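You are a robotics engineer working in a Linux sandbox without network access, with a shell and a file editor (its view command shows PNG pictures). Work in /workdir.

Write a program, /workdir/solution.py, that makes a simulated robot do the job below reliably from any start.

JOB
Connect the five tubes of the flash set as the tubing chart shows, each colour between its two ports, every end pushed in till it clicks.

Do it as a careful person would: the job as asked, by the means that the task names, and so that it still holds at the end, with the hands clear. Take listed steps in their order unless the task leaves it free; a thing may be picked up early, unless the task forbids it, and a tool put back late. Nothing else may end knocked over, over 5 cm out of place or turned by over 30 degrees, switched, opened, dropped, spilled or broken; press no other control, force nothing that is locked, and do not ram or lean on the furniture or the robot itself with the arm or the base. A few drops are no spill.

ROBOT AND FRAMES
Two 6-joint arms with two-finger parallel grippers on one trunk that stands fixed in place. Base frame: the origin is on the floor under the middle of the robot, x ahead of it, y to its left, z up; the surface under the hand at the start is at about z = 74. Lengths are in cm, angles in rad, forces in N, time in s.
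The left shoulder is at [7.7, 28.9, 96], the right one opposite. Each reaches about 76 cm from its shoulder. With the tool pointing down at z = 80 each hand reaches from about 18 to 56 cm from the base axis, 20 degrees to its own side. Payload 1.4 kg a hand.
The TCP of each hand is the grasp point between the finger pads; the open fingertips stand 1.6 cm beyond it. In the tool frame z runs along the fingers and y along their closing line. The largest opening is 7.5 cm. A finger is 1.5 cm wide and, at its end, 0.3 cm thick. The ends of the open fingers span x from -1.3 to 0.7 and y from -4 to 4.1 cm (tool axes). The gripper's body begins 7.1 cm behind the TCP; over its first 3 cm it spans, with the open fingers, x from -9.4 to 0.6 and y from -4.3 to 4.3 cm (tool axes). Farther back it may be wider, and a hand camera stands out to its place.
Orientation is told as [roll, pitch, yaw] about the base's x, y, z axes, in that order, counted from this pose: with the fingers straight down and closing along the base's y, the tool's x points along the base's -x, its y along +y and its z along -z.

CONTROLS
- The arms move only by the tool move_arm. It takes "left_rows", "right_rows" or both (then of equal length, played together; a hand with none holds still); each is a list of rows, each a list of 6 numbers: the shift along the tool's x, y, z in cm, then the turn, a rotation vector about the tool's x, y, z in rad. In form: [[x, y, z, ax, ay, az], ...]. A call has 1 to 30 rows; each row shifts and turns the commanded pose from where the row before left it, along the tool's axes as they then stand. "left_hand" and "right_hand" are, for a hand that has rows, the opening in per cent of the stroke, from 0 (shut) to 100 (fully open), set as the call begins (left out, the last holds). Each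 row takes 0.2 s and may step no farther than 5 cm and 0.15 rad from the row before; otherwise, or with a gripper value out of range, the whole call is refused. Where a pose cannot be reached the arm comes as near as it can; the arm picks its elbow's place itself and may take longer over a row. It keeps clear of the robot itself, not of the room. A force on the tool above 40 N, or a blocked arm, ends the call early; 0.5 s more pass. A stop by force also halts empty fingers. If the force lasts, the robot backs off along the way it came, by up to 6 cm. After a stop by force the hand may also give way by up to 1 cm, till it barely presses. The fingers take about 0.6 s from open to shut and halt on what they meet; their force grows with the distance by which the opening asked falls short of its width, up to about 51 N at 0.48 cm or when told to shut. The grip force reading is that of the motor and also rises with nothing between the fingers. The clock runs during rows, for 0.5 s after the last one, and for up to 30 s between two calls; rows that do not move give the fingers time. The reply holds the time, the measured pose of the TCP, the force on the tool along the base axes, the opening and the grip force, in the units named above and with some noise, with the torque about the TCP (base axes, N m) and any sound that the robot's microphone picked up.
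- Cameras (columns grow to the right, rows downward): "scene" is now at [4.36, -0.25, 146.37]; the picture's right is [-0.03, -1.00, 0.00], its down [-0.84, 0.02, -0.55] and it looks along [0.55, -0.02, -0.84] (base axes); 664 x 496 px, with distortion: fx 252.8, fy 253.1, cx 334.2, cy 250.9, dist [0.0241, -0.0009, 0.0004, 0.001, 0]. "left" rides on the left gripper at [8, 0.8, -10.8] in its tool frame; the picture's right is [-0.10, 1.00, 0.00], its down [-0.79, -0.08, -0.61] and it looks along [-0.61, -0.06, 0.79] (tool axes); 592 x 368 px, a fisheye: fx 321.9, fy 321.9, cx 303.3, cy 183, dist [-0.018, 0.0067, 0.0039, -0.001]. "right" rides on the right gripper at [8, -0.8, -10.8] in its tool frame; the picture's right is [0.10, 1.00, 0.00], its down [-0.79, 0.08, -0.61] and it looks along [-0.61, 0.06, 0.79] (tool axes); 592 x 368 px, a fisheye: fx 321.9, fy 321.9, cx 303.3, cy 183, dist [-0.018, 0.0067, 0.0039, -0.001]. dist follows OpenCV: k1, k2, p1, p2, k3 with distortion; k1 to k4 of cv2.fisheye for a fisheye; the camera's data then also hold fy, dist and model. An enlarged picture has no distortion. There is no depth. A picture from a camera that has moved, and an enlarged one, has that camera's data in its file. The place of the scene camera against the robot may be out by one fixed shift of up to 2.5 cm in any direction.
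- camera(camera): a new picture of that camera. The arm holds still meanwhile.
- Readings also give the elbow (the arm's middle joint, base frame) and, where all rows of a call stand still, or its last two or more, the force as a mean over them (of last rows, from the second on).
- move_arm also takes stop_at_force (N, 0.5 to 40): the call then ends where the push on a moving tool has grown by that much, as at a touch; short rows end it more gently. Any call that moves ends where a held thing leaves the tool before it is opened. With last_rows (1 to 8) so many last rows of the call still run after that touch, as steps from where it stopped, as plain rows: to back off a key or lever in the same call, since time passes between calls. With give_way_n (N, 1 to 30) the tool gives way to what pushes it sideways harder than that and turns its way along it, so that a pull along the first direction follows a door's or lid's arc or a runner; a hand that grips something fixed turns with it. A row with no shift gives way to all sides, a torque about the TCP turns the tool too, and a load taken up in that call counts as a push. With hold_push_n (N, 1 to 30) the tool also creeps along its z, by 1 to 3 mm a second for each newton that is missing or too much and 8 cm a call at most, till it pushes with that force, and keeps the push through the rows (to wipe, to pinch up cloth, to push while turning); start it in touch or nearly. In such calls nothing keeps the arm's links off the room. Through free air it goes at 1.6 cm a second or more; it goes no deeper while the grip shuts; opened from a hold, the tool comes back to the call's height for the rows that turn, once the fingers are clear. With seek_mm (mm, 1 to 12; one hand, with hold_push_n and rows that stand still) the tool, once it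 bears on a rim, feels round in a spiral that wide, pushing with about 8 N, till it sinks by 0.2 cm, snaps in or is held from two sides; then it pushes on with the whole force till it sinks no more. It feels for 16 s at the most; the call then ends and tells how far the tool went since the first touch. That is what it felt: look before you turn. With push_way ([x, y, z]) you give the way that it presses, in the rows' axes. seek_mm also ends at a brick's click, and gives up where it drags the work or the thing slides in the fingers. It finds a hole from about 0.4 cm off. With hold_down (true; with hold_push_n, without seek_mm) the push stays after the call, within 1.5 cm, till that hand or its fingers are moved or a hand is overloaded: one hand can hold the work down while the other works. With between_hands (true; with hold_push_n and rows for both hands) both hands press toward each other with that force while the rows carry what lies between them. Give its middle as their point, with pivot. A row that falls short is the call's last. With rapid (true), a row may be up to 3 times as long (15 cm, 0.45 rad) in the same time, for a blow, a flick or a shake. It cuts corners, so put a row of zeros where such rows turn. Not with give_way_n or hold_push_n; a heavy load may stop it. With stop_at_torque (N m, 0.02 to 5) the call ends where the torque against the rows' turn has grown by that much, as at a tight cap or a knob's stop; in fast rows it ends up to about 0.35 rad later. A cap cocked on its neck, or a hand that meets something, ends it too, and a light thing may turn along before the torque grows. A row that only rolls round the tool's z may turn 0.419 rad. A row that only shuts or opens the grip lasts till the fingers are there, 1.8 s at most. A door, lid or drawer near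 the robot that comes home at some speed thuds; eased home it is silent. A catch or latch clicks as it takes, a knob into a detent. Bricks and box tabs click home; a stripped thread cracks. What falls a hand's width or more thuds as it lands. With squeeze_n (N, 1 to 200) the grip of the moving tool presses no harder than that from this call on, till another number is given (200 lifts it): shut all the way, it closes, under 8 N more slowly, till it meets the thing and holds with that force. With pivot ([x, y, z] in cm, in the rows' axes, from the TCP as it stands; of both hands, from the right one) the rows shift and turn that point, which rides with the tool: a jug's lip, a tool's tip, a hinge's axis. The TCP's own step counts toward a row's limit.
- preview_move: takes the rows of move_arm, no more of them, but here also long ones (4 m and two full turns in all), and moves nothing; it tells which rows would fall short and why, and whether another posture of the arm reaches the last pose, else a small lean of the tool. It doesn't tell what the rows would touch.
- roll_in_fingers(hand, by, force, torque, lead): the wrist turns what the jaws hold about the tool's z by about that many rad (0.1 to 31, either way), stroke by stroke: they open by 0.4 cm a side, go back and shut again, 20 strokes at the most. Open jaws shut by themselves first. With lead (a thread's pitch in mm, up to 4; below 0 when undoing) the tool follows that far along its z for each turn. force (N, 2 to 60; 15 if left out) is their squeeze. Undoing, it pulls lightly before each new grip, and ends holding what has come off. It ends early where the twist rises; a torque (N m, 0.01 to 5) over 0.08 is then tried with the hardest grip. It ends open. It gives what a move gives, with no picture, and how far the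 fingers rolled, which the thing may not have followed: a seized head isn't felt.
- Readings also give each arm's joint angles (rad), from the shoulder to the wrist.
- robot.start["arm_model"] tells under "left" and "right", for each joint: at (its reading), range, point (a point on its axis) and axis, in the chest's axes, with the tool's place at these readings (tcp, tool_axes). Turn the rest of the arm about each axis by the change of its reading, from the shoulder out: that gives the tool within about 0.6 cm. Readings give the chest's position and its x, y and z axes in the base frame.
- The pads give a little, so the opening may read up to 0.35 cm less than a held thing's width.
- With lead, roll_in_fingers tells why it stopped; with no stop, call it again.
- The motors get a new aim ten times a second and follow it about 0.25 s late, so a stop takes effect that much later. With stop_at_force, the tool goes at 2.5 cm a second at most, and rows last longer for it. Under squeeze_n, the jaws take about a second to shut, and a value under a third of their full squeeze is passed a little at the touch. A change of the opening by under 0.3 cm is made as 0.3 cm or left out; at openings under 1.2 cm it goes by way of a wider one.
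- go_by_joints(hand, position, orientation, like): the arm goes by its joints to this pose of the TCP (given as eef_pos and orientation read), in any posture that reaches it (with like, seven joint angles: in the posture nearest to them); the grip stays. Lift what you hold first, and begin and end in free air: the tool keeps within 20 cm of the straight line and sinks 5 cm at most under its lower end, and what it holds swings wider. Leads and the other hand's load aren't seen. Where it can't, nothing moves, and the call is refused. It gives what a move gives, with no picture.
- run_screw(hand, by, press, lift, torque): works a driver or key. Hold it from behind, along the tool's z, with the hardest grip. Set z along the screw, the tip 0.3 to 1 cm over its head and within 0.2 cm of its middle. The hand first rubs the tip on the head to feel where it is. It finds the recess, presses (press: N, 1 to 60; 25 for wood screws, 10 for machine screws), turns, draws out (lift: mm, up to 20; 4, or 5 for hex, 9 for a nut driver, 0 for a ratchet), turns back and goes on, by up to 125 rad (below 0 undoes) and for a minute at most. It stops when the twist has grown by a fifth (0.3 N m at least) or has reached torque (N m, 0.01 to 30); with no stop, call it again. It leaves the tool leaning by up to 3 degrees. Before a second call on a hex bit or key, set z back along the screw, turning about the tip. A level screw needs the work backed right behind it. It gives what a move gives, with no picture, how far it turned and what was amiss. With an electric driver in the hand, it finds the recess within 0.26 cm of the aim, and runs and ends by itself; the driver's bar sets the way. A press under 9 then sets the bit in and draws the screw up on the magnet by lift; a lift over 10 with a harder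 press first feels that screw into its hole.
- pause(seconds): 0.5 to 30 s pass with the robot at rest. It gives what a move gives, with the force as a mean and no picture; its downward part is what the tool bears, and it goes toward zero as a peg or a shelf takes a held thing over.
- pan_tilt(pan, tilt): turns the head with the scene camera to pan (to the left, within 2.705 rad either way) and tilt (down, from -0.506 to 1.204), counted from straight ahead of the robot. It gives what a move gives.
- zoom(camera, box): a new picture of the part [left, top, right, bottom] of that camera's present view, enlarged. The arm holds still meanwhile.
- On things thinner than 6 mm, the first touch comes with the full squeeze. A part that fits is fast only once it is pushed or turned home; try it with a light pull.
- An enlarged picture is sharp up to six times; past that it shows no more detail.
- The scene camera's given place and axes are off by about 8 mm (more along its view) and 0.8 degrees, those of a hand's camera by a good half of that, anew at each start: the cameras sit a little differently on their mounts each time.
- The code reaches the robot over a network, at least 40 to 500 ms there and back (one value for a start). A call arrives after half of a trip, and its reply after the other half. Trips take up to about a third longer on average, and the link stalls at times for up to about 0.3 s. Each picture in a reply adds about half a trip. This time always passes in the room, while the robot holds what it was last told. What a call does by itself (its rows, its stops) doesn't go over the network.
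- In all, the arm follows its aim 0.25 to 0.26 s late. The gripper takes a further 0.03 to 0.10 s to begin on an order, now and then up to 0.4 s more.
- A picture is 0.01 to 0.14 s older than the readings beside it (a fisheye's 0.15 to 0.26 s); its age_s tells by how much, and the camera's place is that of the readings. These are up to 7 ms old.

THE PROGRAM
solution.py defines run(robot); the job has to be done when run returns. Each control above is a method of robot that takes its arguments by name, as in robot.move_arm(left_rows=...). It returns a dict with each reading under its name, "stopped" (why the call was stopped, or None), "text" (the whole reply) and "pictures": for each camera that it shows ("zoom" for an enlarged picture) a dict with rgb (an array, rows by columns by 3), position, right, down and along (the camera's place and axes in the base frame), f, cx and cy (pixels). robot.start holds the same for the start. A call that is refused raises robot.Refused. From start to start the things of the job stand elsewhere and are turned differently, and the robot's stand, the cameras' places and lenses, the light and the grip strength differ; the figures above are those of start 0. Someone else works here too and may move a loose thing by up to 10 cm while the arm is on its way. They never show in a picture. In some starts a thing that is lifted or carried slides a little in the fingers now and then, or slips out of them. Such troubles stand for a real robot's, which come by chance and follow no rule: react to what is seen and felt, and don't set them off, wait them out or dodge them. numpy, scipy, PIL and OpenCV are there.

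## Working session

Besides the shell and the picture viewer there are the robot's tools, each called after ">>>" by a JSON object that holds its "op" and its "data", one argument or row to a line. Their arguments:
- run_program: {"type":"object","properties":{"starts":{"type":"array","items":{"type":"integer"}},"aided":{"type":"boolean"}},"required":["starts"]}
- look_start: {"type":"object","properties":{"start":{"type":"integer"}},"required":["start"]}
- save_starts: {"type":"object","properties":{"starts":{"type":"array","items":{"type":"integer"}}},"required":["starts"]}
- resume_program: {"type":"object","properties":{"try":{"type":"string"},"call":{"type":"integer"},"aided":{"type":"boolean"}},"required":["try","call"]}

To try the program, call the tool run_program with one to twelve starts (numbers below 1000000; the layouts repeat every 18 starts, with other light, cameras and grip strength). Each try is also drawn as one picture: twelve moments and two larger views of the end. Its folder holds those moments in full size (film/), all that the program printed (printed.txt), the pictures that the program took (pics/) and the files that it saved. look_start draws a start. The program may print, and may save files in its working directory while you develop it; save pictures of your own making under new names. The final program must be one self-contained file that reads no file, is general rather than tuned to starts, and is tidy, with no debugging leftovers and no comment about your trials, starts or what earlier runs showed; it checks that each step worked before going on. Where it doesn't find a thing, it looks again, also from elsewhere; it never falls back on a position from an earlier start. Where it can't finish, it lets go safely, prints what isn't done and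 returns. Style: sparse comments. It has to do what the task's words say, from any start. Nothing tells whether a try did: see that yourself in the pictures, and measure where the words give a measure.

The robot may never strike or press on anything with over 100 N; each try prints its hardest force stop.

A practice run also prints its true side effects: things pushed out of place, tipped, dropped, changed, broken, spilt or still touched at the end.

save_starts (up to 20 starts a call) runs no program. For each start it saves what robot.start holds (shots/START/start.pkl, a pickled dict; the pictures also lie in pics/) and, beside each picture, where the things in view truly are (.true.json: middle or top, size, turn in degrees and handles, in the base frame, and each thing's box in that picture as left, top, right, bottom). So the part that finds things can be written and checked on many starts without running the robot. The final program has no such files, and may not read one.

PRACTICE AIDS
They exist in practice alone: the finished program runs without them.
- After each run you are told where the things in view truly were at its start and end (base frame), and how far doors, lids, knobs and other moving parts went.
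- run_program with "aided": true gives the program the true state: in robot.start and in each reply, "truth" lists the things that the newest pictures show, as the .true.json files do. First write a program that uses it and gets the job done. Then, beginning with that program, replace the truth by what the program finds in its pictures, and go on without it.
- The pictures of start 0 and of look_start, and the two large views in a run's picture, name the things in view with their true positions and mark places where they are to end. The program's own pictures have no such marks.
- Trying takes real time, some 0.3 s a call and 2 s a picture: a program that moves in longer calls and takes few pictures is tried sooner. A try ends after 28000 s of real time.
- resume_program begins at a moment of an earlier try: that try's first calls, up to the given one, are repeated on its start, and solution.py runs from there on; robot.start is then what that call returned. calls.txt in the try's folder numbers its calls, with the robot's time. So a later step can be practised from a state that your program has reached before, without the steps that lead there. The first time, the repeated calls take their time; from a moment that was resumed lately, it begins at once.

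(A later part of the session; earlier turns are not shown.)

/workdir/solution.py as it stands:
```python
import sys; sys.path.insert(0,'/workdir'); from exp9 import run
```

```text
    red connect left 0.3 b 0.3 [-10.81 -21.69  -1.74   0.  ] PUMP A
    blue shift left 3.2 b 0.3 [-11.42 -35.68  -1.65   0.  ] [-13.67 -15.47  -1.99]
    green rake left 6.2 b 3.3 [ -0.45 -33.91  -1.57   0.4 ] [ -6.5  -33.91  -1.57]
    yellow shift right 4.8 b 0.3 [ -6.54 -60.62  -1.66   0.  ] [ -9.87 -60.91  -1.32]
    black shift right 4.2 b 0.3 [ -3.05 -54.3   -1.4    0.2 ] [ -9.91 -54.92  -1.19]
   time 1.0 0.6
2 LLBBBBBRRR loose red(-8.9,-15.0,-91|0.96) red(-8.5,17.0,88|0.95) blu(-1.9,-28.3,90|0.97) blu(-7.2,-59.6,-101|0.96) gre(-15.7,-20.0,-93|0.97) gre(-13.4,17.7,85|0.96) yel(-1.3,-58.7,-92|0.77) yel(-1.0,-19.3,91|0.73) bla(-2.8,-50.5,-92|0.86) bla(-0.8,-10.2,80|0.75)
    red connect left 0.4 b 0.3 [ -8.91 -14.72  -1.59   0.  ] PUMP A
    blue rake left 6.2 b 3.3 [ -0.79 -31.64  -1.57   0.4 ] [ -6.5  -31.64  -1.57]
    green pull left 4.0 b 0.3 [-15.69 -19.67  -1.63   0.  ] [ -9.51 -16.68  -1.63]
    yellow rake right 6.8 b 6.3 [ -0.45 -52.44  -1.57   0.4 ] [ -6.5  -52.44  -1.57]
    black rake right 6.2 b 3.3 [ -1.63 -47.16  -1.57   0.4 ] [ -6.5  -47.16  -1.57]
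   time 1.0 1.0
3 LLBBBBRRRR loose red(-2.1,11.9,90|0.95) red(-1.2,-20.1,-89|0.85) blu(-13.1,-34.9,88|0.97) blu(-13.7,-66.7,-90|0.96) gre(-13.0,-21.3,-98|0.97) gre(-7.0,16.1,79|0.96) yel(-8.1,-31.5,95|0.92) yel(-4.3,-70.7,-84|0.86) bla(-3.1,-44.4,-88|0.90) bla(-4.7,-4.0,90|0.90)
    red shift left 2.7 b 0.3 [-2.13 11.64  1.57  0.  ] [-11.09   8.5    1.45]
    blue shift left 4.3 b 0.3 [-13.12 -35.16  -1.61   0.2 ] [ -7.47 -11.45  -2.16]
    green shift right 3.1 b 0.3 [-12.96 -20.97   1.42   0.  ] [-11.04 -56.9    1.55]
    yellow connect right 0.8 b 0.3 [ -8.11 -31.76   1.66   0.  ] PUMP OUT
    black shift right 3.0 b 0.3 [ -3.11 -44.13  -1.53   0.2 ] [ -9.77 -62.9   -1.68]
   time 0.9 0.6
4 LLBBBBRRRR loose red(-7.8,-18.9,-93|0.96) red(-6.2,13.1,86|0.95) blu(-11.8,-37.4,84|0.96) blu(-14.1,-69.2,-93|0.96) gre(-13.5,-18.3,-95|0.97) gre(-10.2,19.3,83|0.96) yel(-8.0,-27.8,87|0.94) yel(-9.5,-67.2,-91|0.90) bla(-5.9,-39.2,-93|0.90) bla(-3.0,1.1,85|0.89)
    red connect left 0.4 b 0.3 [-6.21 12.78  1.5   0.  ] SOLVENTS A
    blue pull right 4.0 b 0.3 [-11.78 -37.74   1.47   0.  ] [ -9.81 -40.72   1.47]
    green shift right 4.2 b 0.3 [-13.49 -18.02   1.48   0.  ] [-14.91 -44.92   1.95]
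    yellow connect right 0.7 b 0.3 [ -8.02 -28.09   1.52   0.  ] PUMP OUT
    black shift right 3.8 b 0.3 [ -5.89 -38.95  -1.63   0.  ] [ -6.17 -52.92  -1.17]
   time 0.8 0.6
5 LLLLBBBBBR loose red(-4.1,9.6,94|0.94) red(-1.2,-22.3,-84|0.84) blu(-11.2,-37.8,85|0.97) blu(-12.9,-69.6,-93|0.96) gre(-5.7,19.1,75|0.95) gre(-14.1,-17.7,-102|0.94) yel(-2.8,-70.5,-92|0.87) yel(-1.6,-31.0,87|0.82) bla(-6.2,-49.9,-89|0.92) bla(-6.4,-9.4,88|0.92)
    red shift left 2.5 b 0.3 [-4.03  9.28  1.64  0.  ] [-12.21  14.51   1.88]
    blue shift left 2.9 b 0.3 [-11.18 -38.07  -1.65   0.  ] [ -9.95 -21.46  -2.09]
    green connect left 1.5 b 0.3 [-14.05 -17.42  -1.79   0.  ] COLUMN OUT
    yellow shift right 4.5 b 3.3 [ -1.88 -34.33   1.47  -0.2 ] [-15.25 -36.47   1.43]
    black shift right 2.7 b 0.3 [ -6.24 -49.6   -1.56   0.  ] [ -7.42 -54.93  -1.14]
   time 0.7 0.4
6 LLLBBBBBRR loose red(-11.0,-13.4,-105|0.97) red(-3.6,17.6,75|0.95) blu(-12.6,-35.8,84|0.97) blu(-14.9,-67.7,-94|0.96) gre(-5.9,-28.9,-82|0.97) gre(-15.1,7.7,106|0.97) yel(-8.2,-30.5,95|0.92) yel(-3.8,-69.6,-83|0.91) bla(-4.1,-15.6,90|0.91) bla(-3.4,-56.0,-87|0.91)
    red connect left 0.3 b 0.3 [-10.93 -13.11  -1.83   0.  ] PUMP A
    blue shift left 3.4 b 0.3 [-12.68 -36.14  -1.67   0.  ] [-14.93  -9.47  -2.  ]
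    green shift right 3.7 b 0.8 [ -5.99 -28.12   1.7    0.  ] [-10.18 -54.5    2.07]
    yellow connect right 1.4 b 0.7 [ -8.14 -31.16   1.66   0.  ] PUMP OUT
    black shift right 3.8 b 0.3 [ -3.45 -55.73  -1.52   0.2 ] [ -9.76 -68.9   -1.69]
   time 0.6 0.4
7 LLBBBBBRRR loose red(0.2,8.0,84|0.95) red(-2.4,-23.9,-95|0.94) blu(-15.2,-38.0,87|0.97) blu(-15.6,-69.8,-90|0.97) gre(-13.8,-28.5,-88|0.97) gre(-14.1,9.4,89|0.97) yel(-9.0,-23.7,101|0.95) yel(-0.7,-62.2,-77|0.88) bla(-7.1,-41.8,-100|0.89) bla(-2.7,-1.6,85|0.88)
    red shift left 2.9 b 0.3 [ 0.13  7.69  1.47 -0.2 ] [-9.74 14.51  1.79]
    blue shift left 3.2 b 0.3 [-15.25 -38.3   -1.62   0.  ] [ -9.96 -13.45  -2.15]
    green shift right 2.9 b 0.3 [-13.77 -28.15   1.6    0.  ] [ -9.95 -44.94   2.11]
    yellow connect right 0.8 b 0.3 [ -8.98 -23.96   1.76   0.  ] PUMP OUT
    black pull left 6.2 b 13.3 [ -5.98 -28.52  -1.7    0.  ] [ -9.11 -25.54  -1.7 ]
   time 0.6 0.5
8 LLBBBBBRRR loose red(-11.1,-18.9,-92|0.96) red(-10.1,13.1,87|0.96) blu(-13.4,-61.3,-111|0.97) blu(-1.5,-31.6,62|0.95) gre(-7.7,-19.2,-91|0.97) gre(-6.5,18.6,86|0.96) yel(-2.3,-64.6,-89|0.91) yel(-3.2,-25.2,88|0.89) bla(-5.9,-5.9,89|0.91) bla(-5.5,-46.3,-89|0.88)
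    red connect left 0.2 b 0.3 [-10.13  12.77   1.51   0.  ] SOLVENTS A
    blue rake left 6.2 b 3.3 [ -2.01 -34.5   -1.57   0.4 ] [ -6.5  -34.5   -1.57]
    green shift right 3.7 b 0.3 [ -7.69 -18.89   1.55  -0.2 ] [ -8.54 -60.9    1.55]
    yellow shift left 2.9 b 0.3 [ -3.17 -25.45  -1.6    0.2 ] [-13.47 -25.49  -1.29]
    black shift right 2.5 b 0.3 [ -5.54 -45.99  -1.56   0.  ] [ -9.78 -62.9   -1.65]
   time 0.6 0.5
```

```bash
cd /workdir && echo "import sys; sys.path.insert(0,'/workdir'); from dev import run" > solution.py && wc -l core.py scene.py job.py dev.py && cat core.py
```

```text
  575 core.py
  230 scene.py
  508 job.py
   35 dev.py
 1348 total
import cv2
import numpy as np
from scipy import ndimage
from scipy.optimize import least_squares
from scipy.spatial import cKDTree
from scipy.spatial.transform import Rotation

# Lengths are in cm. The set's frame: x into its front, y to the left from
# the port SOLVENTS A, z up from the bench.
PORTS = {"SOLVENTS A": 0.0, "SOLVENTS B": -5.6, "PUMP A": -12.8, "PUMP B": -18.3,
         "PUMP OUT": -23.8, "DETECTOR IN": -31.0, "DETECTOR OUT": -36.6,
         "COLUMN IN": -44.0, "COLUMN OUT": -49.6, "COLLECT IN": -57.8}
PORT_Y = np.array(list(PORTS.values()))
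MODULES = [(3.2, -8.8), (-9.8, -26.8), (-27.8, -39.8), (-40.8, -52.8), (-53.8, -61.8)]
PORT_Z, RING, BAND, SET_TOP = 2.6, 0.835, (5.2, 6.6), 7.1
BENCH_Z, CLEAR = 74.0, 8.5

HANDS = ("left", "right")
JOINTS = [0, 1, 3, 4, 5, 6]
DOWN = np.diag([-1.0, 1.0, -1.0])
X, Y, Z = np.eye(3)
STROKE = 7.5
TIP = np.array([0.6, 0.0, 1.6])
TIP_HALF = 0.13
STILL = [0.0] * 6
STIFFNESS = 100 * np.array([200, 250, 250, 13.6, 11, 11])  # N cm per rad
PARKED = np.array([-1.1, 0.15, 1.6, 1.39, 1.57, 0.0])
ELBOW_LEAST, BODY_FRONT = 0.55, 20.5


def vec(*v):
    return np.array(v, float)


def rot(v):
    return cv2.Rodrigues(np.asarray(v, float))[0]


def rotvec(R):
    return Rotation.from_matrix(R).as_rotvec()


def unit(v):
    return v / np.linalg.norm(v, axis=-1, keepdims=True)


def skew(v):
    return np.array([[0, -v[2], v[1]], [v[2], 0, -v[0]], [-v[1], v[0], 0]])


def wrap(a):
    return (a + np.pi) % (2 * np.pi) - np.pi


def heading(yaw):
    return vec(np.cos(yaw), np.sin(yaw), 0)


def attitude(yaw, tilt, lean=0.0):
    """Fingers down, swung forward by tilt, leaning about the heading, turned to yaw."""
    return rot(yaw * Z) @ rot(lean * X) @ rot(-tilt * Y) @ DOWN


class View:
    """A picture with its camera's pose (R, t) in some frame."""

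    def __init__(self, pic):
        self.rgb = np.asarray(pic["rgb"])
        self.R = Rotation.from_matrix(np.array([pic["right"], pic["down"], pic["along"]]).T).as_matrix()
        self.t = np.array(pic["position"], float)
        self.f = vec(pic["f"], pic.get("fy", pic["f"]))
        self.c = vec(pic["cx"], pic["cy"])
        self.model, self.dist = pic.get("model"), pic.get("dist")

    def at(self, R, t):
        other = object.__new__(View)
        other.__dict__.update(self.__dict__, R=R, t=t)
        return other

    def project(self, points):
        p = (np.asarray(points, float) - self.t) @ self.R
        k = self.dist
        if self.model == "fisheye":
            r = np.hypot(p[..., 0], p[..., 1]) + 1e-9
            a = np.arctan2(r, p[..., 2])
            scale = a * (1 + k[0] * a**2 + k[1] * a**4 + k[2] * a**6 + k[3] * a**8) / r
        else:
            scale = 1 / np.maximum(p[..., 2], 1e-3)
            if self.model:
                r2 = np.minimum((p[..., 0]**2 + p[..., 1]**2) * scale**2, 9)
                scale = scale * (1 + k[0] * r2 + k[1] * r2**2)
        return p[..., :2] * scale[..., None] * self.f + self.c

    def rays(self, uv):
        xy = (np.asarray(uv, float) - self.c) / self.f
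        return unit(np.concatenate([xy, np.ones_like(xy[..., :1])], -1)) @ self.R.T

    def box(self, points):
        uv = self.project(points)
        size = self.rgb.shape[1::-1]
        lo, hi = np.clip(uv.min(0), 0, size), np.clip(uv.max(0), 0, size)
        return [int(v) for v in (*lo, *np.ceil(hi))]

    def read(self, image, points):
        return sample(image, self.project(points))

    def brightness(self):
        return np.log(cv2.GaussianBlur(self.rgb[..., :2].astype(np.float32).mean(2), (0, 0), 0.8) + 12)


def sample(image, uv):
    uv = np.clip(uv, -9, 9999).astype(np.float32)
    return cv2.remap(image, uv[..., 0], uv[..., 1], cv2.INTER_LINEAR, borderValue=(np.nan,) * 4)


def peaks(score, size, least):
    return np.argwhere((score == cv2.dilate(score, np.ones((size, size)))) & (score > least))


# ---- the set's front as a landmark ----

def front_edges():
    points, normals = [], []
    for y in PORT_Y:
        for a in np.arange(20) * np.pi / 10:
            n = vec(0, np.cos(a), np.sin(a))
            if n[2] < 0.9:
                points.append(vec(0, y, PORT_Z) + RING * n)
                normals.append(n)
    for left, right in MODULES:
        for y in np.arange(left - 0.6, right + 0.5, -0.5):
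            points += [vec(0, y, BAND[0]), vec(0, y, BAND[1])]
            normals += [-Z, Z]
    return np.array(points), np.array(normals)


EDGE_POINTS, EDGE_NORMALS = front_edges()


def on_front(rays, R, t):
    d = rays @ R.T
    return t - d * (t[0] / d[:, 0])[:, None]


def find_rings(view, y_range, z_range, s=8):
    """Dark rings on the plane x = 0, as (y, z, score)."""
    ys, zs = np.arange(*y_range, 1 / s), np.arange(*z_range, 1 / s)
    y, z = np.meshgrid(ys, zs)
    flat = view.read(view.brightness(), np.stack([0 * y, y, z], -1))
    seen = np.isfinite(flat)
    dz, dy = np.mgrid[-12:13, -12:13] / s
    r = np.hypot(dy, dz)
    ring = np.clip((r - RING) * s + 0.5, 0, 1).astype(np.float32)
    mask = ((r < 1.35) & (r > 0.4) & (dz < 1.05)).astype(np.float32)
    score = cv2.matchTemplate(np.nan_to_num(flat), ring, cv2.TM_CCOEFF_NORMED, mask=mask)
    score = np.nan_to_num(score, posinf=0, neginf=0)
    score[(cv2.erode(seen.astype(np.uint8), np.ones((21, 21)))[12:-12, 12:-12] == 0) | (score > 1)] = 0
    i, j = peaks(score, 9, 0.7).T
    return np.c_[ys[j + 12], zs[i + 12], score[i, j]]


def match_rings(rings, reach):
    """Pairs (port, ring) of the row of ports that fits the rings best."""
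    best, pairs = 0, np.zeros((0, 2), int)
    scale, slope = [a.ravel() for a in np.meshgrid(np.arange(0.88, 1.125, 0.01), np.arange(-0.12, 0.125, 0.015))]
    for ring in rings:
        for y in PORT_Y:
            shift = np.linalg.norm(ring[:2] - [y, PORT_Z])
            if shift > reach:
                continue
            row = ring[:2] + np.stack([np.outer(scale, PORT_Y - y), np.outer(slope, PORT_Y - y)], -1)
            dist = np.linalg.norm(row[:, :, None] - rings[:, :2], axis=-1)
            near, which = dist.min(2), dist.argmin(2)
            value = (rings[which, 2] * np.clip(1 - near / 0.6, 0, 1)).sum(1) - 0.3 * shift / reach
            k = value.argmax()
            if value[k] > best:
                best, pairs = value[k], np.c_[np.arange(len(PORT_Y)), which[k]][near[k] < 0.6]
    return pairs


def pose_from_rings(view, rings, pairs, spread):
    rays = (np.c_[np.zeros(len(pairs)), rings[pairs[:, 1], :2]] - view.t) @ view.R
    ports = np.c_[PORT_Y[pairs[:, 0]], np.full(len(pairs), PORT_Z)]

    def misfit(x):
        hit = on_front(rays, rot(x[3:]) @ view.R, view.t + x[:3])
        return np.r_[(hit[:, 1:] - ports).ravel() / 0.08, x / np.repeat(spread, 3)]

    x = least_squares(misfit, np.zeros(6)).x
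    return view.at(rot(x[3:]) @ view.R, view.t + x[:3])


def fit_front(views, prior, spread, ranges=(0.5, 0.3, 0.15, 0.1)):
    """Camera pose from the edges of rings and bands in views that share it.

    Gives R, t, the information that the edges hold, and how many of them fit."""
    R, t = views[0].R, views[0].t
    images = [v.brightness() for v in views]
    for reach in ranges:
        steps = np.linspace(-reach - 0.06, reach + 0.06, 41)
        step = steps[1] - steps[0]
        w = max(1, round(0.06 / step))
        found = []
        for view, image in zip(views, images):
            profile = view.at(R, t).read(image, EDGE_POINTS[:, None] + steps[:, None] * EDGE_NORMALS[:, None])
            rise = np.nan_to_num(profile[:, 2 * w:] - profile[:, :-2 * w])
            i, j = np.arange(len(rise)), rise.argmax(1)
            good = (rise[i, j] > 0.12) & (j > 0) & (j < rise.shape[1] - 1) & np.isfinite(profile).all(1)
            j = np.clip(j, 1, rise.shape[1] - 2)
            a, b, c = rise[i, j - 1], rise[i, j], rise[i, j + 1]
            offset = steps[j + w] + step * 0.5 * (a - c) / np.minimum(a - 2 * b + c, -1e-6)
            found.append(np.c_[i, offset][good])
        index, offset = np.vstack(found).T
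        if len(index) < 12:
            return R, t, np.zeros((6, 6)), 0
        points, normals = EDGE_POINTS[index.astype(int)], EDGE_NORMALS[index.astype(int)]
        rays = (points + offset[:, None] * normals - t) @ R

        def miss(x):
            return ((on_front(rays, rot(x[3:]) @ R, t + x[:3]) - points) * normals).sum(1)

        def misfit(x):
            e = miss(x) / (reach / 3)
            away = np.r_[t + x[:3] - prior.t, rotvec(rot(x[3:]) @ R @ prior.R.T)]
            return np.r_[np.sign(e) * np.sqrt(np.log1p(e * e)), away / np.repeat(spread, 3)]

        x = least_squares(misfit, np.zeros(6)).x
        fits = np.abs(miss(x)) < 0.04
        slope = np.array([(miss(x + d) - miss(x))[fits] / 1e-4 for d in 1e-4 * np.eye(6)])
        R, t = rot(x[3:]) @ R, t + x[:3]
    return R, t, slope @ slope.T / 0.04**2, int(fits.sum())


def sight_front(view, reach, spread):
    """fit_front for one view whose pose may be out by reach at the front."""
    rings = find_rings(view, (-68, 10), (-5, 11))
    pairs = match_rings(rings, reach)
    if not len(pairs):
        return view.R, view.t, np.zeros((6, 6)), 0
    return fit_front([pose_from_rings(view, rings, pairs, spread)], view, spread)


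def find_fingertips(views, gap):
    """Shift of the hand camera on its mount, from views given in the tool's frame."""
    view = views[0]
    backlit = np.sort([v.rgb.astype(np.float32).max(2) for v in views], 0)[-2]
    rays, tips = [], []
    for side in (-1, 1):
        tip = TIP + side * (gap / 2 + TIP_HALF) * Y
        half = 1.5 * view.f[0] / np.linalg.norm(tip - view.t)
        steps = np.arange(-half, half, 0.25)
        uv = view.project(tip) + np.stack(np.meshgrid(steps, steps), -1)
        patch = sample(backlit, uv)
        dark, bright = np.percentile(patch, [3, 60])
        labels, _ = ndimage.label(ndimage.binary_opening(patch < dark + 0.4 * (bright - dark), iterations=2))
        finger = labels == np.bincount(labels[labels > 0]).argmax()
        point = uv[finger]
        rays.append(view.rays(point[point[:, 1] < point[:, 1].min() + half * 0.05].mean(0)))
        tips.append(tip)
    across = [np.eye(3) - np.outer(r, r) for r in rays]
    return np.linalg.solve(sum(across), sum(a @ p for a, p in zip(across, tips))) - view.t


# ---- arms ----

class Chain:
    """Kinematics of one arm in the base frame."""

    def __init__(self, start, hand):
        model, chest = start["arm_model"][hand], np.array(start["chest position"])
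        self.at = np.array(model["at"])[JOINTS]
        self.low, self.high = np.array(model["range"])[JOINTS].T
        self.low[2] = ELBOW_LEAST
        self.points = np.array(model["point"])[JOINTS] + chest
        self.axes = unit(np.array(model["axis"])[JOINTS])
        self.tcp = np.array(model["tcp"]) + chest
        self.tool = Rotation.from_matrix(np.array(model["tool_axes"]).T).as_matrix()
        self.bearing = np.arctan2(-self.axes[1, 0], self.axes[1, 1])
        wrist = self.points[5] + self.axes[5] * ((self.points[4] - self.points[5]) @ self.axes[5])
        self.wrist = (wrist - self.tcp) @ self.tool
        self.links = [self.in_plane(v, self.bearing) for v in np.diff([*self.points[:4], wrist], axis=0)]
        self.senses = np.sign([self.axes[0, 2], 1, 1, 1, self.axes[4] @ heading(self.bearing),
                               self.axes[5] @ self.tool[:, 2]])

    def forward(self, q):
        R, t = np.eye(3), np.zeros(3)
        points, axes = np.empty((6, 3)), np.empty((6, 3))
        for i in range(6):
            points[i], axes[i] = R @ self.points[i] + t, R @ self.axes[i]
            R = R @ rot(self.axes[i] * (q[i] - self.at[i]))
            t = points[i] - R @ self.points[i]
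        return R @ self.tcp + t, R @ self.tool, points, axes

    def in_plane(self, v, bearing):
        """A vector as reach + i * height, in the upright plane of the arm."""
        return complex(v @ heading(bearing), v[2])

    def inverse(self, p, R):
        """The joint angles for a pose, with the elbow up; it is straight for a pose too far away."""
        wrist = p + R @ self.wrist - self.points[0]
        bearing = np.arctan2(wrist[1], wrist[0])
        shoulder, upper, fore, link = self.links
        pitch = np.angle(link / self.in_plane(R[:, 2], bearing))
        span = self.in_plane(wrist, bearing) - shoulder - link * np.exp(-1j * pitch)
        rise = np.arccos(np.clip((abs(upper)**2 + abs(span)**2 - abs(fore)**2) / (2 * abs(upper * span)), -1, 1))
        elbow = abs(upper) * np.exp(1j * (np.angle(span) + rise))
        turns = np.diff([0, np.angle(upper / elbow), np.angle(fore / (span - elbow)), pitch])
        across = heading(bearing + np.pi / 2)
        hinge, first = np.cross(R[:, 2], across) @ R, heading(self.bearing) @ self.tool
        roll = np.angle(complex(*first[:2]) / complex(*hinge[:2]))
        swivel = np.arcsin(R[:, 2] @ across) - np.arcsin(self.tool[:, 2] @ heading(self.bearing + np.pi / 2))
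        change = np.r_[wrap(bearing - self.bearing), turns, swivel, roll]
        return wrap(self.at + self.senses * change)

    def weight(self, q):
        """Rough gravity torques (N m), by which the joints sag."""
        _, R, points, axes = self.forward(q)
        centres = [points[1], points[1:3].mean(0), points[2:4].mean(0), points[4], points[5], points[5] + 3 * R[:, 2]]
        moments = vec(0, 1.2, 1.0, 0.35, 0.35, 0.6)[:, None] * 0.0981
        return np.array([np.cross((moments * (centres - points[i]))[i:].sum(0), -Z) @ axes[i] for i in range(6)])


class Calibration:
    """Where the set stands, and how each arm's true pose differs from its readings.

    x: the set's origin and yaw; then for each hand its joints' offsets, their sag
    under load, and a small shift and turn of the hand itself."""

    ARM_SPREAD = np.r_[[0.02, 0.02, 0.02, 0.04, 0.03, 0.03], [1e-5, 0.002, 0.002, 0.012, 0.012, 1e-5],
                       [0.1] * 3, [0.006] * 3]

    def __init__(self, chains, origin, yaw):
        self.chains, self.sightings = chains, []
        self.prior = np.r_[origin[:2], BENCH_Z, yaw, np.zeros(36)]
        self.spread = np.r_[2.0, 2.0, 0.4, 0.015, self.ARM_SPREAD, self.ARM_SPREAD]
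        self.x = self.prior.copy()

    @staticmethod
    def part(hand):
        return slice(4, 22) if hand == "left" else slice(22, 40)

    def true_pose(self, hand, p, R, q):
        """The hand's pose in the set's frame, from its readings."""
        chain, x = self.chains[hand], self.x[self.part(hand)]
        p0, R0 = chain.forward(q)[:2]
        p1, R1 = chain.forward(q + x[:6] + x[6:12] * chain.weight(q))[:2]
        p, R = p1 + R1 @ R0.T @ (p - p0), R1 @ R0.T @ R
        back = rot(-self.x[3] * Z)
        return back @ (p + R @ x[12:15] - self.x[:3]), back @ R @ rot(x[15:])

    def sightings_of(self, hand):
        return [sighting for sighting in self.sightings if sighting[0] == hand]

    def in_base(self, p, R):
        turn = rot(self.x[3] * Z)
        return turn @ p + self.x[:3], turn @ R

    def add(self, hand, reading, mount, R, t, information):
        loose = np.diag(np.repeat([0.07, 0.003], 3)**2)
        weight = information @ np.linalg.inv(np.eye(6) + loose @ information)
        self.sightings.append((hand, reading, mount, R, t, weight))
        for _ in range(3):
            normal, pull = np.diag(self.spread**-2), (self.prior - self.x) / self.spread**2
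            for sighting in self.sightings:
                error, jac, weight = self.linearise(*sighting)
                trust = 1 / max(1, np.sqrt(abs(error @ weight @ error)) / 5)
                normal += trust * jac.T @ weight @ jac
                pull += trust * jac.T @ weight @ error
            self.x += np.linalg.solve(normal, pull)

    def linearise(self, hand, reading, mount, R, t, weight):
        p, turned = self.true_pose(hand, *reading)
        camera = p + turned @ mount[1]
        back = rot(-self.x[3] * Z)
        _, _, points, axes = self.chains[hand].forward(reading[2])
        points, axes = (points - self.x[:3]) @ back.T, axes @ back.T
        joints = np.vstack([np.cross(axes, camera - points).T, axes.T])
        jac = np.zeros((6, 40))
        jac[:3, :3], jac[:, 3] = -back, -np.r_[np.cross(Z, camera), Z]
        jac[:, self.part(hand)] = np.c_[joints, joints * self.chains[hand].weight(reading[2]),
                                        np.vstack([turned, np.zeros((3, 3))]),
                                        np.vstack([skew(p - camera) @ turned, turned])]
        return np.r_[t - camera, rotvec(R @ (turned @ mount[0]).T)], jac, weight


def rows_between(p0, R0, p1, R1, step, turn):
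    spin = rotvec(R0.T @ R1)
    n = int(max(1, np.ceil(np.linalg.norm(p1 - p0) / step), np.ceil(np.linalg.norm(spin) / turn)))
    return [np.r_[(R0 @ rot(spin * i / n)).T @ (p1 - p0) / n, spin / n].tolist() for i in range(n)]


def frame(pose):
    """The TCP's place and axes for a pose: the fingertips' x, y, z, then yaw, tilt, lean."""
    R = attitude(*pose[3:])
    return pose[:3] - R @ TIP, R


def raised(pose, z):
    return np.r_[pose[:2], z, pose[3:]]


class Halted(Exception):
    """A step did not go as planned."""


class Arm:
    def __init__(self, rig, hand):
        self.rig, self.hand = rig, hand
        self.side = 1 if hand == "left" else -1
        self.chain = Chain(rig.state, hand)
        self.aim = self.reading()[:2]
        self.goal = None
        self.fisheye = self.in_tool(rig.state["pictures"][hand])
        self.shift = np.zeros(3)

    def sense(self, name):
        return np.array(self.rig.state[f"{self.hand}_{name}"], float)

    def reading(self):
        R = Rotation.from_euler("xyz", self.sense("orientation")).as_matrix() @ DOWN
        return self.sense("eef_pos"), R, self.sense("joint angles")[JOINTS]

    def frame(self):
        return self.rig.calibration.true_pose(self.hand, *self.reading())

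    def tip(self):
        p, R = self.frame()
        return p + R @ TIP

    def in_tool(self, picture):
        view, (p, R, _) = View(picture), self.reading()
        return view.at(R.T @ view.R, R.T @ (view.t - p))

    def mount(self):
        return self.fisheye.R, self.fisheye.t + self.shift

    def look(self, box):
        """An enlarged picture, with its camera in the hand's frame."""
        return View(self.rig.zoom(self.hand, box)).at(*self.mount())

    def look_at(self, point, half):
        corners = point + half * (np.array([[-1, -1, 0], [-1, 1, 0], [1, -1, 0], [1, 1, 0]]) @ self.fisheye.R.T)
        return self.look(self.fisheye.at(*self.mount()).box(corners))

    def in_set(self, view):
        p, R = self.frame()
        return view.at(R @ view.R, p + R @ view.t)

    def reaches(self, pose, margin=0.07):
        calibration = self.rig.calibration
        p, R = calibration.in_base(*frame(pose))
        q = self.chain.inverse(p, R) - calibration.x[calibration.part(self.hand)][:6]
        return (min((q - self.chain.low).min(), (self.chain.high - q).min()) > margin
                and (p + R @ self.fisheye.t)[0] > BODY_FRONT)

    def solve(self, pose):
        """The reading at which the hand truly has this pose."""
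        calibration = self.rig.calibration
        p, R = want_p, want_R = calibration.in_base(*frame(pose))
        for _ in range(3):
            got_p, got_R = calibration.in_base(*calibration.true_pose(self.hand, p, R, self.chain.inverse(p, R)))
            p, R = p + want_p - got_p, want_R @ got_R.T @ R
        return p, R

    def play(self, rows, gap=None, **options):
        if gap is not None:
            options[f"{self.hand}_hand"] = float(np.clip(100 * gap / STROKE, 0, 100))
        for i in range(0, len(rows), 30):
            reply = self.rig.call("move_arm", **{f"{self.hand}_rows": rows[i:i + 30]}, **options)
            trouble = reply["stopped"] or next((key for key in reply if "out of reach" in key), None)
            if trouble:
                self.aim = self.reading()[:2]
                raise Halted(trouble)

    def drive(self, aims, step=4.0, turn=0.13, rest=0, **options):
        """Through poses given as readings."""
        rows = []
        for aim in aims:
            rows += rows_between(*self.aim, *aim, step, turn)
            self.aim = aim
        self.play(rows + [STILL] * rest, **options)

    def move(self, *poses, **options):
        """Through true poses of the set's frame."""
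        aims = []
        for pose in poses:
            legs = 1 + int(np.abs(pose - self.goal)[3:].max() / 0.6)
            aims += [self.solve(between) for between in np.linspace(self.goal, pose, legs + 1)[1:]]
            self.goal = pose
        self.drive(aims, **options)

    def swing(self, end):
        """Aims that lead to these joint angles: the arm draws in high, turns, and reaches out again."""
        start = self.chain.inverse(*self.aim)
        drawn = [np.r_[q[0], PARKED[1:3], np.clip(q[1:4].sum() - PARKED[1:3].sum(), 1.0, 1.4), q[4:]]
                 for q in (start, end)]
        aims = []
        for a, b in zip([start, *drawn], [*drawn, end]):
            steps = int(max(np.abs(b - a).max(), np.abs(b - a)[[0, 4, 5]].sum() / 1.2) / 0.12 + 0.9)
            aims += [self.chain.forward(q)[:2] for q in np.linspace(a, b, steps + 1)[1:]]
        return aims

    def reach_out(self, pose, gap):
        above = self.solve(raised(pose, max(pose[2], CLEAR)))
        self.goal = pose
        self.drive([*self.swing(self.chain.inverse(*above)), self.solve(pose)], 4.9, 0.148, rest=2, gap=gap)

    def park(self):
        if self.goal is not None:
            tip = self.tip()
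            self.move(np.r_[tip[:2], max(tip[2], CLEAR), self.goal[3:]], step=2.5)
        self.drive(self.swing(PARKED), 4.9, 0.148, rest=1)
        self.goal = None

    def nudge(self, shift, turn=np.eye(3), **options):
        """A small step from the present aim, along the set's axes."""
        axes = rot(self.rig.calibration.x[3] * Z)
        self.drive([(self.aim[0] + axes @ shift, axes @ turn @ axes.T @ self.aim[1])], **options)

    def settle(self, within=0.07, tries=3):
        """Works off what the soft joints leave undone."""
        p, R = frame(self.goal)
        for _ in range(tries):
            here, turned = self.frame()
            if np.linalg.norm(p - here) < within and np.linalg.norm(rotvec(R @ turned.T)) < 0.02:
                break
            self.nudge(0.8 * np.clip(p - here, -1.5, 1.5), R @ turned.T, rest=1)
            if np.linalg.norm(self.sense("contact_force")) > 20:
                raise Halted("the hand is caught on something")

    def touch_down(self):
        """Lowers the fingertips until they bear lightly on something; gives their height."""
        self.nudge((0.85 - self.tip()[2]) * Z, step=0.4, rest=2, stop_at_force=22)
        idle = min(self.sense("mean force")[2], 5)
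        aside = 0.6 * (self.goal[:3] - self.tip()) * (1, 1, 0)
        for _ in range(8):
            height = self.tip()[2]
            self.nudge(aside - 0.22 * Z, rest=2)
            short, aside = 0.22 - (height - self.tip()[2]), 0 * aside
            if self.sense("mean force")[2] > idle + (2.5 if short > 0.11 else 8):
                break
        return self.tip()[2]

    def grip(self, gap):
        self.play([STILL] * 4, gap=gap)
        return float(self.sense("finger_gap"))

    def press(self, aim, point, force):
        """Aims past a pose by as much as the joints yield when that point of the tool exerts the force."""
        q = self.reading()[2]
        p, R, points, axes = self.chain.forward(q)
        bent_p, bent_R = self.chain.forward(q + np.cross(axes, p + R @ point - points) @ force / STIFFNESS)[:2]
        self.drive([(aim[0] + bent_p - p, bent_R @ R.T @ aim[1])], step=0.5, rest=2)


class Rig:
    def __init__(self, robot):
        self.robot, self.state = robot, robot.start
        self.arms = [Arm(self, hand) for hand in HANDS]
        self.calibration = None
        self.sounds = []

    def call(self, name, **arguments):
        reply = getattr(self.robot, name)(**arguments)
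        if "left_eef_pos" in reply:
            self.state = reply
        if reply.get("heard"):
            self.sounds.append(str(reply["heard"]))
        return reply

    def heard(self, *words):
        return any(word in sound for word in words for sound in self.sounds)

    def zoom(self, camera, box):
        return self.call("zoom", camera=camera, box=box)["pictures"]["zoom"]
```

```bash
cd /workdir && cat scene.py
```

```text
from core import *
from collections import Counter
from dataclasses import dataclass
from functools import partial


def on_level(eye, points, z):
    """Where the rays from the eye through the points meet the level z."""
    rays = points - eye
    return eye + rays * ((z - eye[2]) / rays[..., 2])[..., None]


def locate_set(views):
    """The set's origin and yaw in the base frame, and the camera's pose in the set's frame."""
    guess = vec(50, 28, BENCH_Z)
    views = [v.at(v.R, v.t - guess) for v in views]
    rings = np.vstack([find_rings(v, (-90, 32), (-16, 20)) for v in views])
    spots = on_level(views[0].t, np.c_[0 * rings[:, 0], rings[:, :2]], PORT_Z)
    pairs = match_rings(np.c_[spots[:, 1], spots[:, 0] + PORT_Z, rings[:, 2]], 30)
    if len(pairs) < 7:
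        return None
    along, origin = np.polyfit(PORT_Y[pairs[:, 0]], spots[pairs[:, 1]], 1)
    yaw = np.arctan2(-along[0], along[1])
    origin = origin - PORT_Z * Z
    back = rot(-yaw * Z)
    prior = views[0].at(back @ views[0].R, back @ (views[0].t - origin))
    hits = on_front((spots - views[0].t) @ views[0].R, prior.R, prior.t)
    rough = pose_from_rings(prior, hits[:, 1:], pairs, (1.5, 0.015))
    R, t, _, count = fit_front([v.at(rough.R, rough.t) for v in views], prior, (1.5, 0.015))
    return origin + guess, yaw, R, t, count


def climb(score, start, spread, rounds=7, count=150):
    """Cross-entropy search for the highest score near start."""
    random = np.random.default_rng(0)
    best, scatter = np.array(start, float), np.diag(np.square(spread))
    for _ in range(rounds):
        trials = np.vstack([best, random.multivariate_normal(best, scatter, count)])
        values = score(trials)
        elite = trials[np.argsort(-values)[:count // 8]]
        best, scatter = elite[:5].mean(0), 0.7 * np.cov(elite.T) + 0.3 * scatter
    return best, score(best[None])[0]


HUES = {"red": 0.57, "yellow": 1.43, "green": 2.9, "blue": -2.04}
BODY, RADIUS, NOSE = 1.3, 0.65, 2.2


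def grid(*axes):
    return np.stack(np.meshgrid(*axes, indexing="ij"), -1).reshape(-1, len(axes))


def ramp(value, low, high):
    return np.clip((value - low) / (high - low), 0, 1)


def plug_outline():
    """Spots on a plug's outline as (along, across, bulge of an end face), their normals and weights."""
    parts = []
    for side in (-1, 1):
        out = vec(0, side, 0)
        parts += [(vec(u, 0.7 * side, 0), out, 1.0) for u in np.linspace(-1.1, 1.1, 7)]
        parts += [(vec(u, r * side, 0), out, 0.7) for u, r in ((-1.9, 0.37), (-2.2, 0.31), (-2.7, 0.25), (-3.2, 0.25))]
        parts += [(vec(u, 0.25 * side, 0), out, -0.7) for u in (2.7, 3.2)]
        parts += [(vec(BODY, v * side, np.sqrt(0.49 - v * v)), X, 1.0) for v in (0.15, 0.36, 0.52)]
        parts += [(vec(-BODY, v * side, -np.sqrt(0.49 - v * v)), -X, 1.0) for v in (0.56,)]
    points, normals, weights = map(np.array, zip(*parts))
    return points, normals, weights / weights[weights > 0].sum()


OUTLINE, OUTLINE_NORMALS, OUTLINE_WEIGHTS = plug_outline()
INSIDE = grid(np.linspace(-1.1, 1.1, 6), [-0.45, -0.15, 0.15, 0.45], [0])


@dataclass
class Plug:
    colour: str
    centre: np.ndarray
    yaw: float
    score: float = 1.0


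class Plan:
    """The bench from above: for each colour, how surely each spot shows it."""

    SCALE = 10

    def __init__(self, views, low, high):
        self.eye, self.low = views[0].t, np.array(low, float)
        self.x, self.y = np.meshgrid(*[np.arange(a, b, 1 / self.SCALE) for a, b in zip(low, high)], indexing="ij")
        points = np.stack([self.x, self.y, np.full_like(self.x, RADIUS)], -1)
        layers = np.array([v.read(v.rgb.astype(np.float32), points) for v in views])
        seen = np.isfinite(layers).sum(0)
        light = np.log(np.nan_to_num(layers).sum(0) / np.maximum(seen, 1) + 10).astype(np.float32)
        seen = seen[..., 0] > 0
        ahead = seen & (self.x < -0.5)
        light -= np.median(light[ahead if ahead.any() else seen], 0)
        plain = seen & (np.ptp(light, axis=-1) < 0.15) & (np.abs(light).max(-1) < 0.5)
        self.plain = plain
        light[~seen] = 0
        ground = np.where((plain & ahead)[..., None], light, np.nan)[::4, ::4]
        blank = np.isnan(ground[..., 0])
        ground = ground[tuple(ndimage.distance_transform_edt(blank, return_indices=True)[1])]
        ground = ndimage.median_filter(np.nan_to_num(ground), (11, 11, 1))
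        light -= cv2.resize(ground, light.shape[1::-1])
        a, b = light[..., 0] - light[..., 1], light[..., :2].mean(-1) - light[..., 2]
        hue, chroma = np.arctan2(b, a), np.hypot(a, b)
        self.shows = {c: ramp(chroma, 0.15, 0.45) * ramp(np.abs(wrap(hue - h)), 0.5, 0.3) for c, h in HUES.items()}
        self.shows["black"] = ramp(light.max(-1), -0.06, -0.26) * ramp(chroma, 0.3, 0.15)
        self.ink = dict(self.shows, black=-1.5 * np.minimum(light.max(-1), 0))
        disc = cv2.getStructuringElement(cv2.MORPH_ELLIPSE, (11, 11))
        self.solid = dict(self.shows, black=cv2.morphologyEx(self.shows["black"], cv2.MORPH_CLOSE, disc))
        near = cv2.dilate(np.max([self.shows[c] for c in HUES], 0), np.ones((5, 5)))
        tubes = dict(self.shows, black=ramp(self.ink["black"], 0.7, 1.0) * (1 - near))
        self.others = {c: np.max([tubes[o] for o in tubes if o != c], 0) for c in tubes}
        self.light = light

    def read(self, image, points):
        cells = (points[..., :2] - self.low) * self.SCALE
        return np.nan_to_num(sample(image, cells[..., ::-1].reshape(-1, cells.shape[-2], 2))).reshape(cells.shape[:-1])

    def likeness(self, colour, poses, z=RADIUS):
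        """How much each (x, y, yaw) looks like a level plug of this colour."""
        centre = np.c_[poses[:, :2], np.full(len(poses), z)]
        axis = np.c_[np.cos(poses[:, 2]), np.sin(poses[:, 2]), 0 * poses[:, 2]]
        sight = unit(centre - self.eye)
        across = unit(np.cross(axis, sight))
        end_on = (axis * sight).sum(1)[:, None]
        bulge = (axis - end_on * sight) * np.abs(end_on) / np.sqrt(1 - end_on**2)
        frame = np.stack([axis, across, bulge], 1)

        def at(image, spots):
            return self.read(image, on_level(self.eye, centre[:, None] + spots @ frame, RADIUS))

        step, ink = 0.14 * OUTLINE_NORMALS, self.ink[colour]
        edges = np.tanh(2 * np.maximum(at(ink, OUTLINE - step) - at(ink, OUTLINE + step), 0))
        return 0.75 * edges @ OUTLINE_WEIGHTS + 0.25 * at(self.solid[colour], INSIDE).mean(1)

    def plugs(self, colour, allowed):
        """The likeliest plugs of a colour that have their middle on an allowed spot."""
        thick = (cv2.GaussianBlur(self.solid[colour], (0, 0), 0.4 * self.SCALE) > 0.6) & allowed
        spots = self.low + np.argwhere(thick[::2, ::2]) * 2 / self.SCALE
        if not len(spots):
            return []
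        yaws = np.arange(32) * np.pi / 16
        scores = np.array([self.likeness(colour, np.c_[spots, np.full(len(spots), yaw)]) for yaw in yaws])
        best, found = scores.max(0), []
        while best.max() > 0.4 and len(found) < 6:
            k = best.argmax()
            pose, score = climb(lambda p: self.likeness(colour, p), [*spots[k], yaws[scores[:, k].argmax()]],
                                (0.15, 0.15, 0.1), 4, 100)
            found.append(Plug(colour, vec(*pose[:2], RADIUS), wrap(pose[2]), score))
            offset = (spots - spots[k]) @ rot(pose[2] * Z)[:2, :2]
            best[(np.abs(offset) < (3.0, 1.0)).all(1)] = 0
        return sorted(found, key=lambda p: -p.score)

    def cable(self, plug, length):
        """Spots (x, y, yaw) of the tube behind a plug, 0.5 cm apart, beginning at the boot's end."""
        ridge = cv2.GaussianBlur(self.ink[plug.colour], (0, 0), 0.2 * self.SCALE)
        point, yaw, spots = plug.centre[:2] - 2.3 * heading(plug.yaw)[:2], plug.yaw, []
        for _ in range(int(2 * length)):
            spots.append(vec(*point, yaw))
            yaws = yaw + np.linspace(-0.3, 0.3, 13)
            ahead = point - np.c_[np.cos(yaws), np.sin(yaws)][:, None] * np.arange(0.5, 2.1, 0.25)[:, None]
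            support = self.read(ridge, ahead).mean(1) - 0.3 * (yaws - yaw)**2
            if support.max() < 0.15:
                break
            yaw = yaws[support.argmax()]
            point = point - 0.5 * heading(yaw)[:2]
        return spots


def plug_edges():
    """Spots on the edges that a plug shows from behind, their directions, and the normals of the faces there."""
    a = np.arange(7) * np.pi / 3
    corner = np.c_[0 * a, np.sin(a), np.cos(a)]
    flat = unit(corner[:-1] + corner[1:])
    edges = []
    for k in range(6):
        for s in np.linspace(0.1, 0.9, 5):
            spot, way = (1 - s) * corner[k] + s * corner[k + 1], corner[k + 1] - corner[k]
            edges += [(0.75 * spot + 1.18 * X, way, flat[k], flat[k]), (0.75 * spot - 1.18 * X, way, flat[k], -X),
                      (0.66 * spot - BODY * X, way, -X, -X)]
        edges += [(0.75 * corner[k] + u * X, X, flat[k - 1], flat[k]) for u in (-0.7, 0, 0.7)]
    for b in np.linspace(-1.9, 1.9, 12):
        out = vec(0, np.sin(b), np.cos(b))
        edges += [(r * out - u * X, np.cross(X, out), -X, -X) for u, r in ((BODY, 0.45), (2.22, 0.3))]
    return [np.array(part) for part in zip(*edges)]


EDGES = plug_edges()


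def edge_strengths(view, blurs):
    light = cv2.GaussianBlur(np.log(view.rgb.astype(np.float32) + 12), (0, 0), 1.3)
    gx, gy = cv2.Sobel(light, -1, 1, 0), cv2.Sobel(light, -1, 0, 1)
    tensor = np.dstack([(gx * gx).sum(2), (gx * gy).sum(2), (gy * gy).sum(2)])
    power = tensor[..., :1] + tensor[..., 2:]
    return [cv2.GaussianBlur(tensor / (power + 4 * np.median(power) + 1e-6), (0, 0), blur) for blur in blurs]


def fit_held(view, centre, axes):
    """The middle and the axis of a plug seen from close behind, near the given pose, and how well they fit."""
    points, ways, *faces = EDGES
    rear = centre - BODY * axes[:, 0]
    shifts = np.array([unit(rear - view.t), axes[:, 1], axes[:, 2]])

    def place(x):
        R = axes @ Rotation.from_euler("xyz", x[:, 3:]).as_matrix()
        return rear + x[:, :3] @ shifts + BODY * R[:, :, 0], R

    def score(image, x):
        middle, R = place(x)
        spots = middle[:, None] + points @ R.transpose(0, 2, 1)
        uv = view.project(spots)
        dx, dy = unit(view.project(spots + 0.01 * ways @ R.transpose(0, 2, 1)) - uv).transpose(2, 0, 1)
        xx, xy, yy = np.nan_to_num(sample(image, uv)).transpose(2, 0, 1)
        along = ((xx - yy) * (dy * dy - dx * dx) - 4 * xy * dx * dy) / (xx + yy + 0.5)
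        eye = (view.t - middle)[:, None] @ R - points
        return (along * (np.maximum(*[(eye * face).sum(-1) for face in faces]) > 0)).sum(1) / 100

    coarse, medium, fine = [partial(score, image) for image in edge_strengths(view, (9, 4, 1.8))]
    spread, fits = vec(0.4, 0.05, 0.22, 0.2, 0.08, 0.03), []
    outline = climb(coarse, np.zeros(6), spread, 6, 300)[0]
    for pitch in np.linspace(-0.2, 0.25, 6):
        x = climb(medium, np.r_[outline[:4], pitch, 0], spread * (1, 0.5, 0.3, 0.3, 0.4, 0.5), 5, 120)[0]
        fits.append(climb(fine, x, 0.15 * spread, 5, 100))
    x, value = max(fits, key=lambda fit: fit[1])
    middle, R = place(x[None])
    return middle[0], R[0, :, 0], value
```

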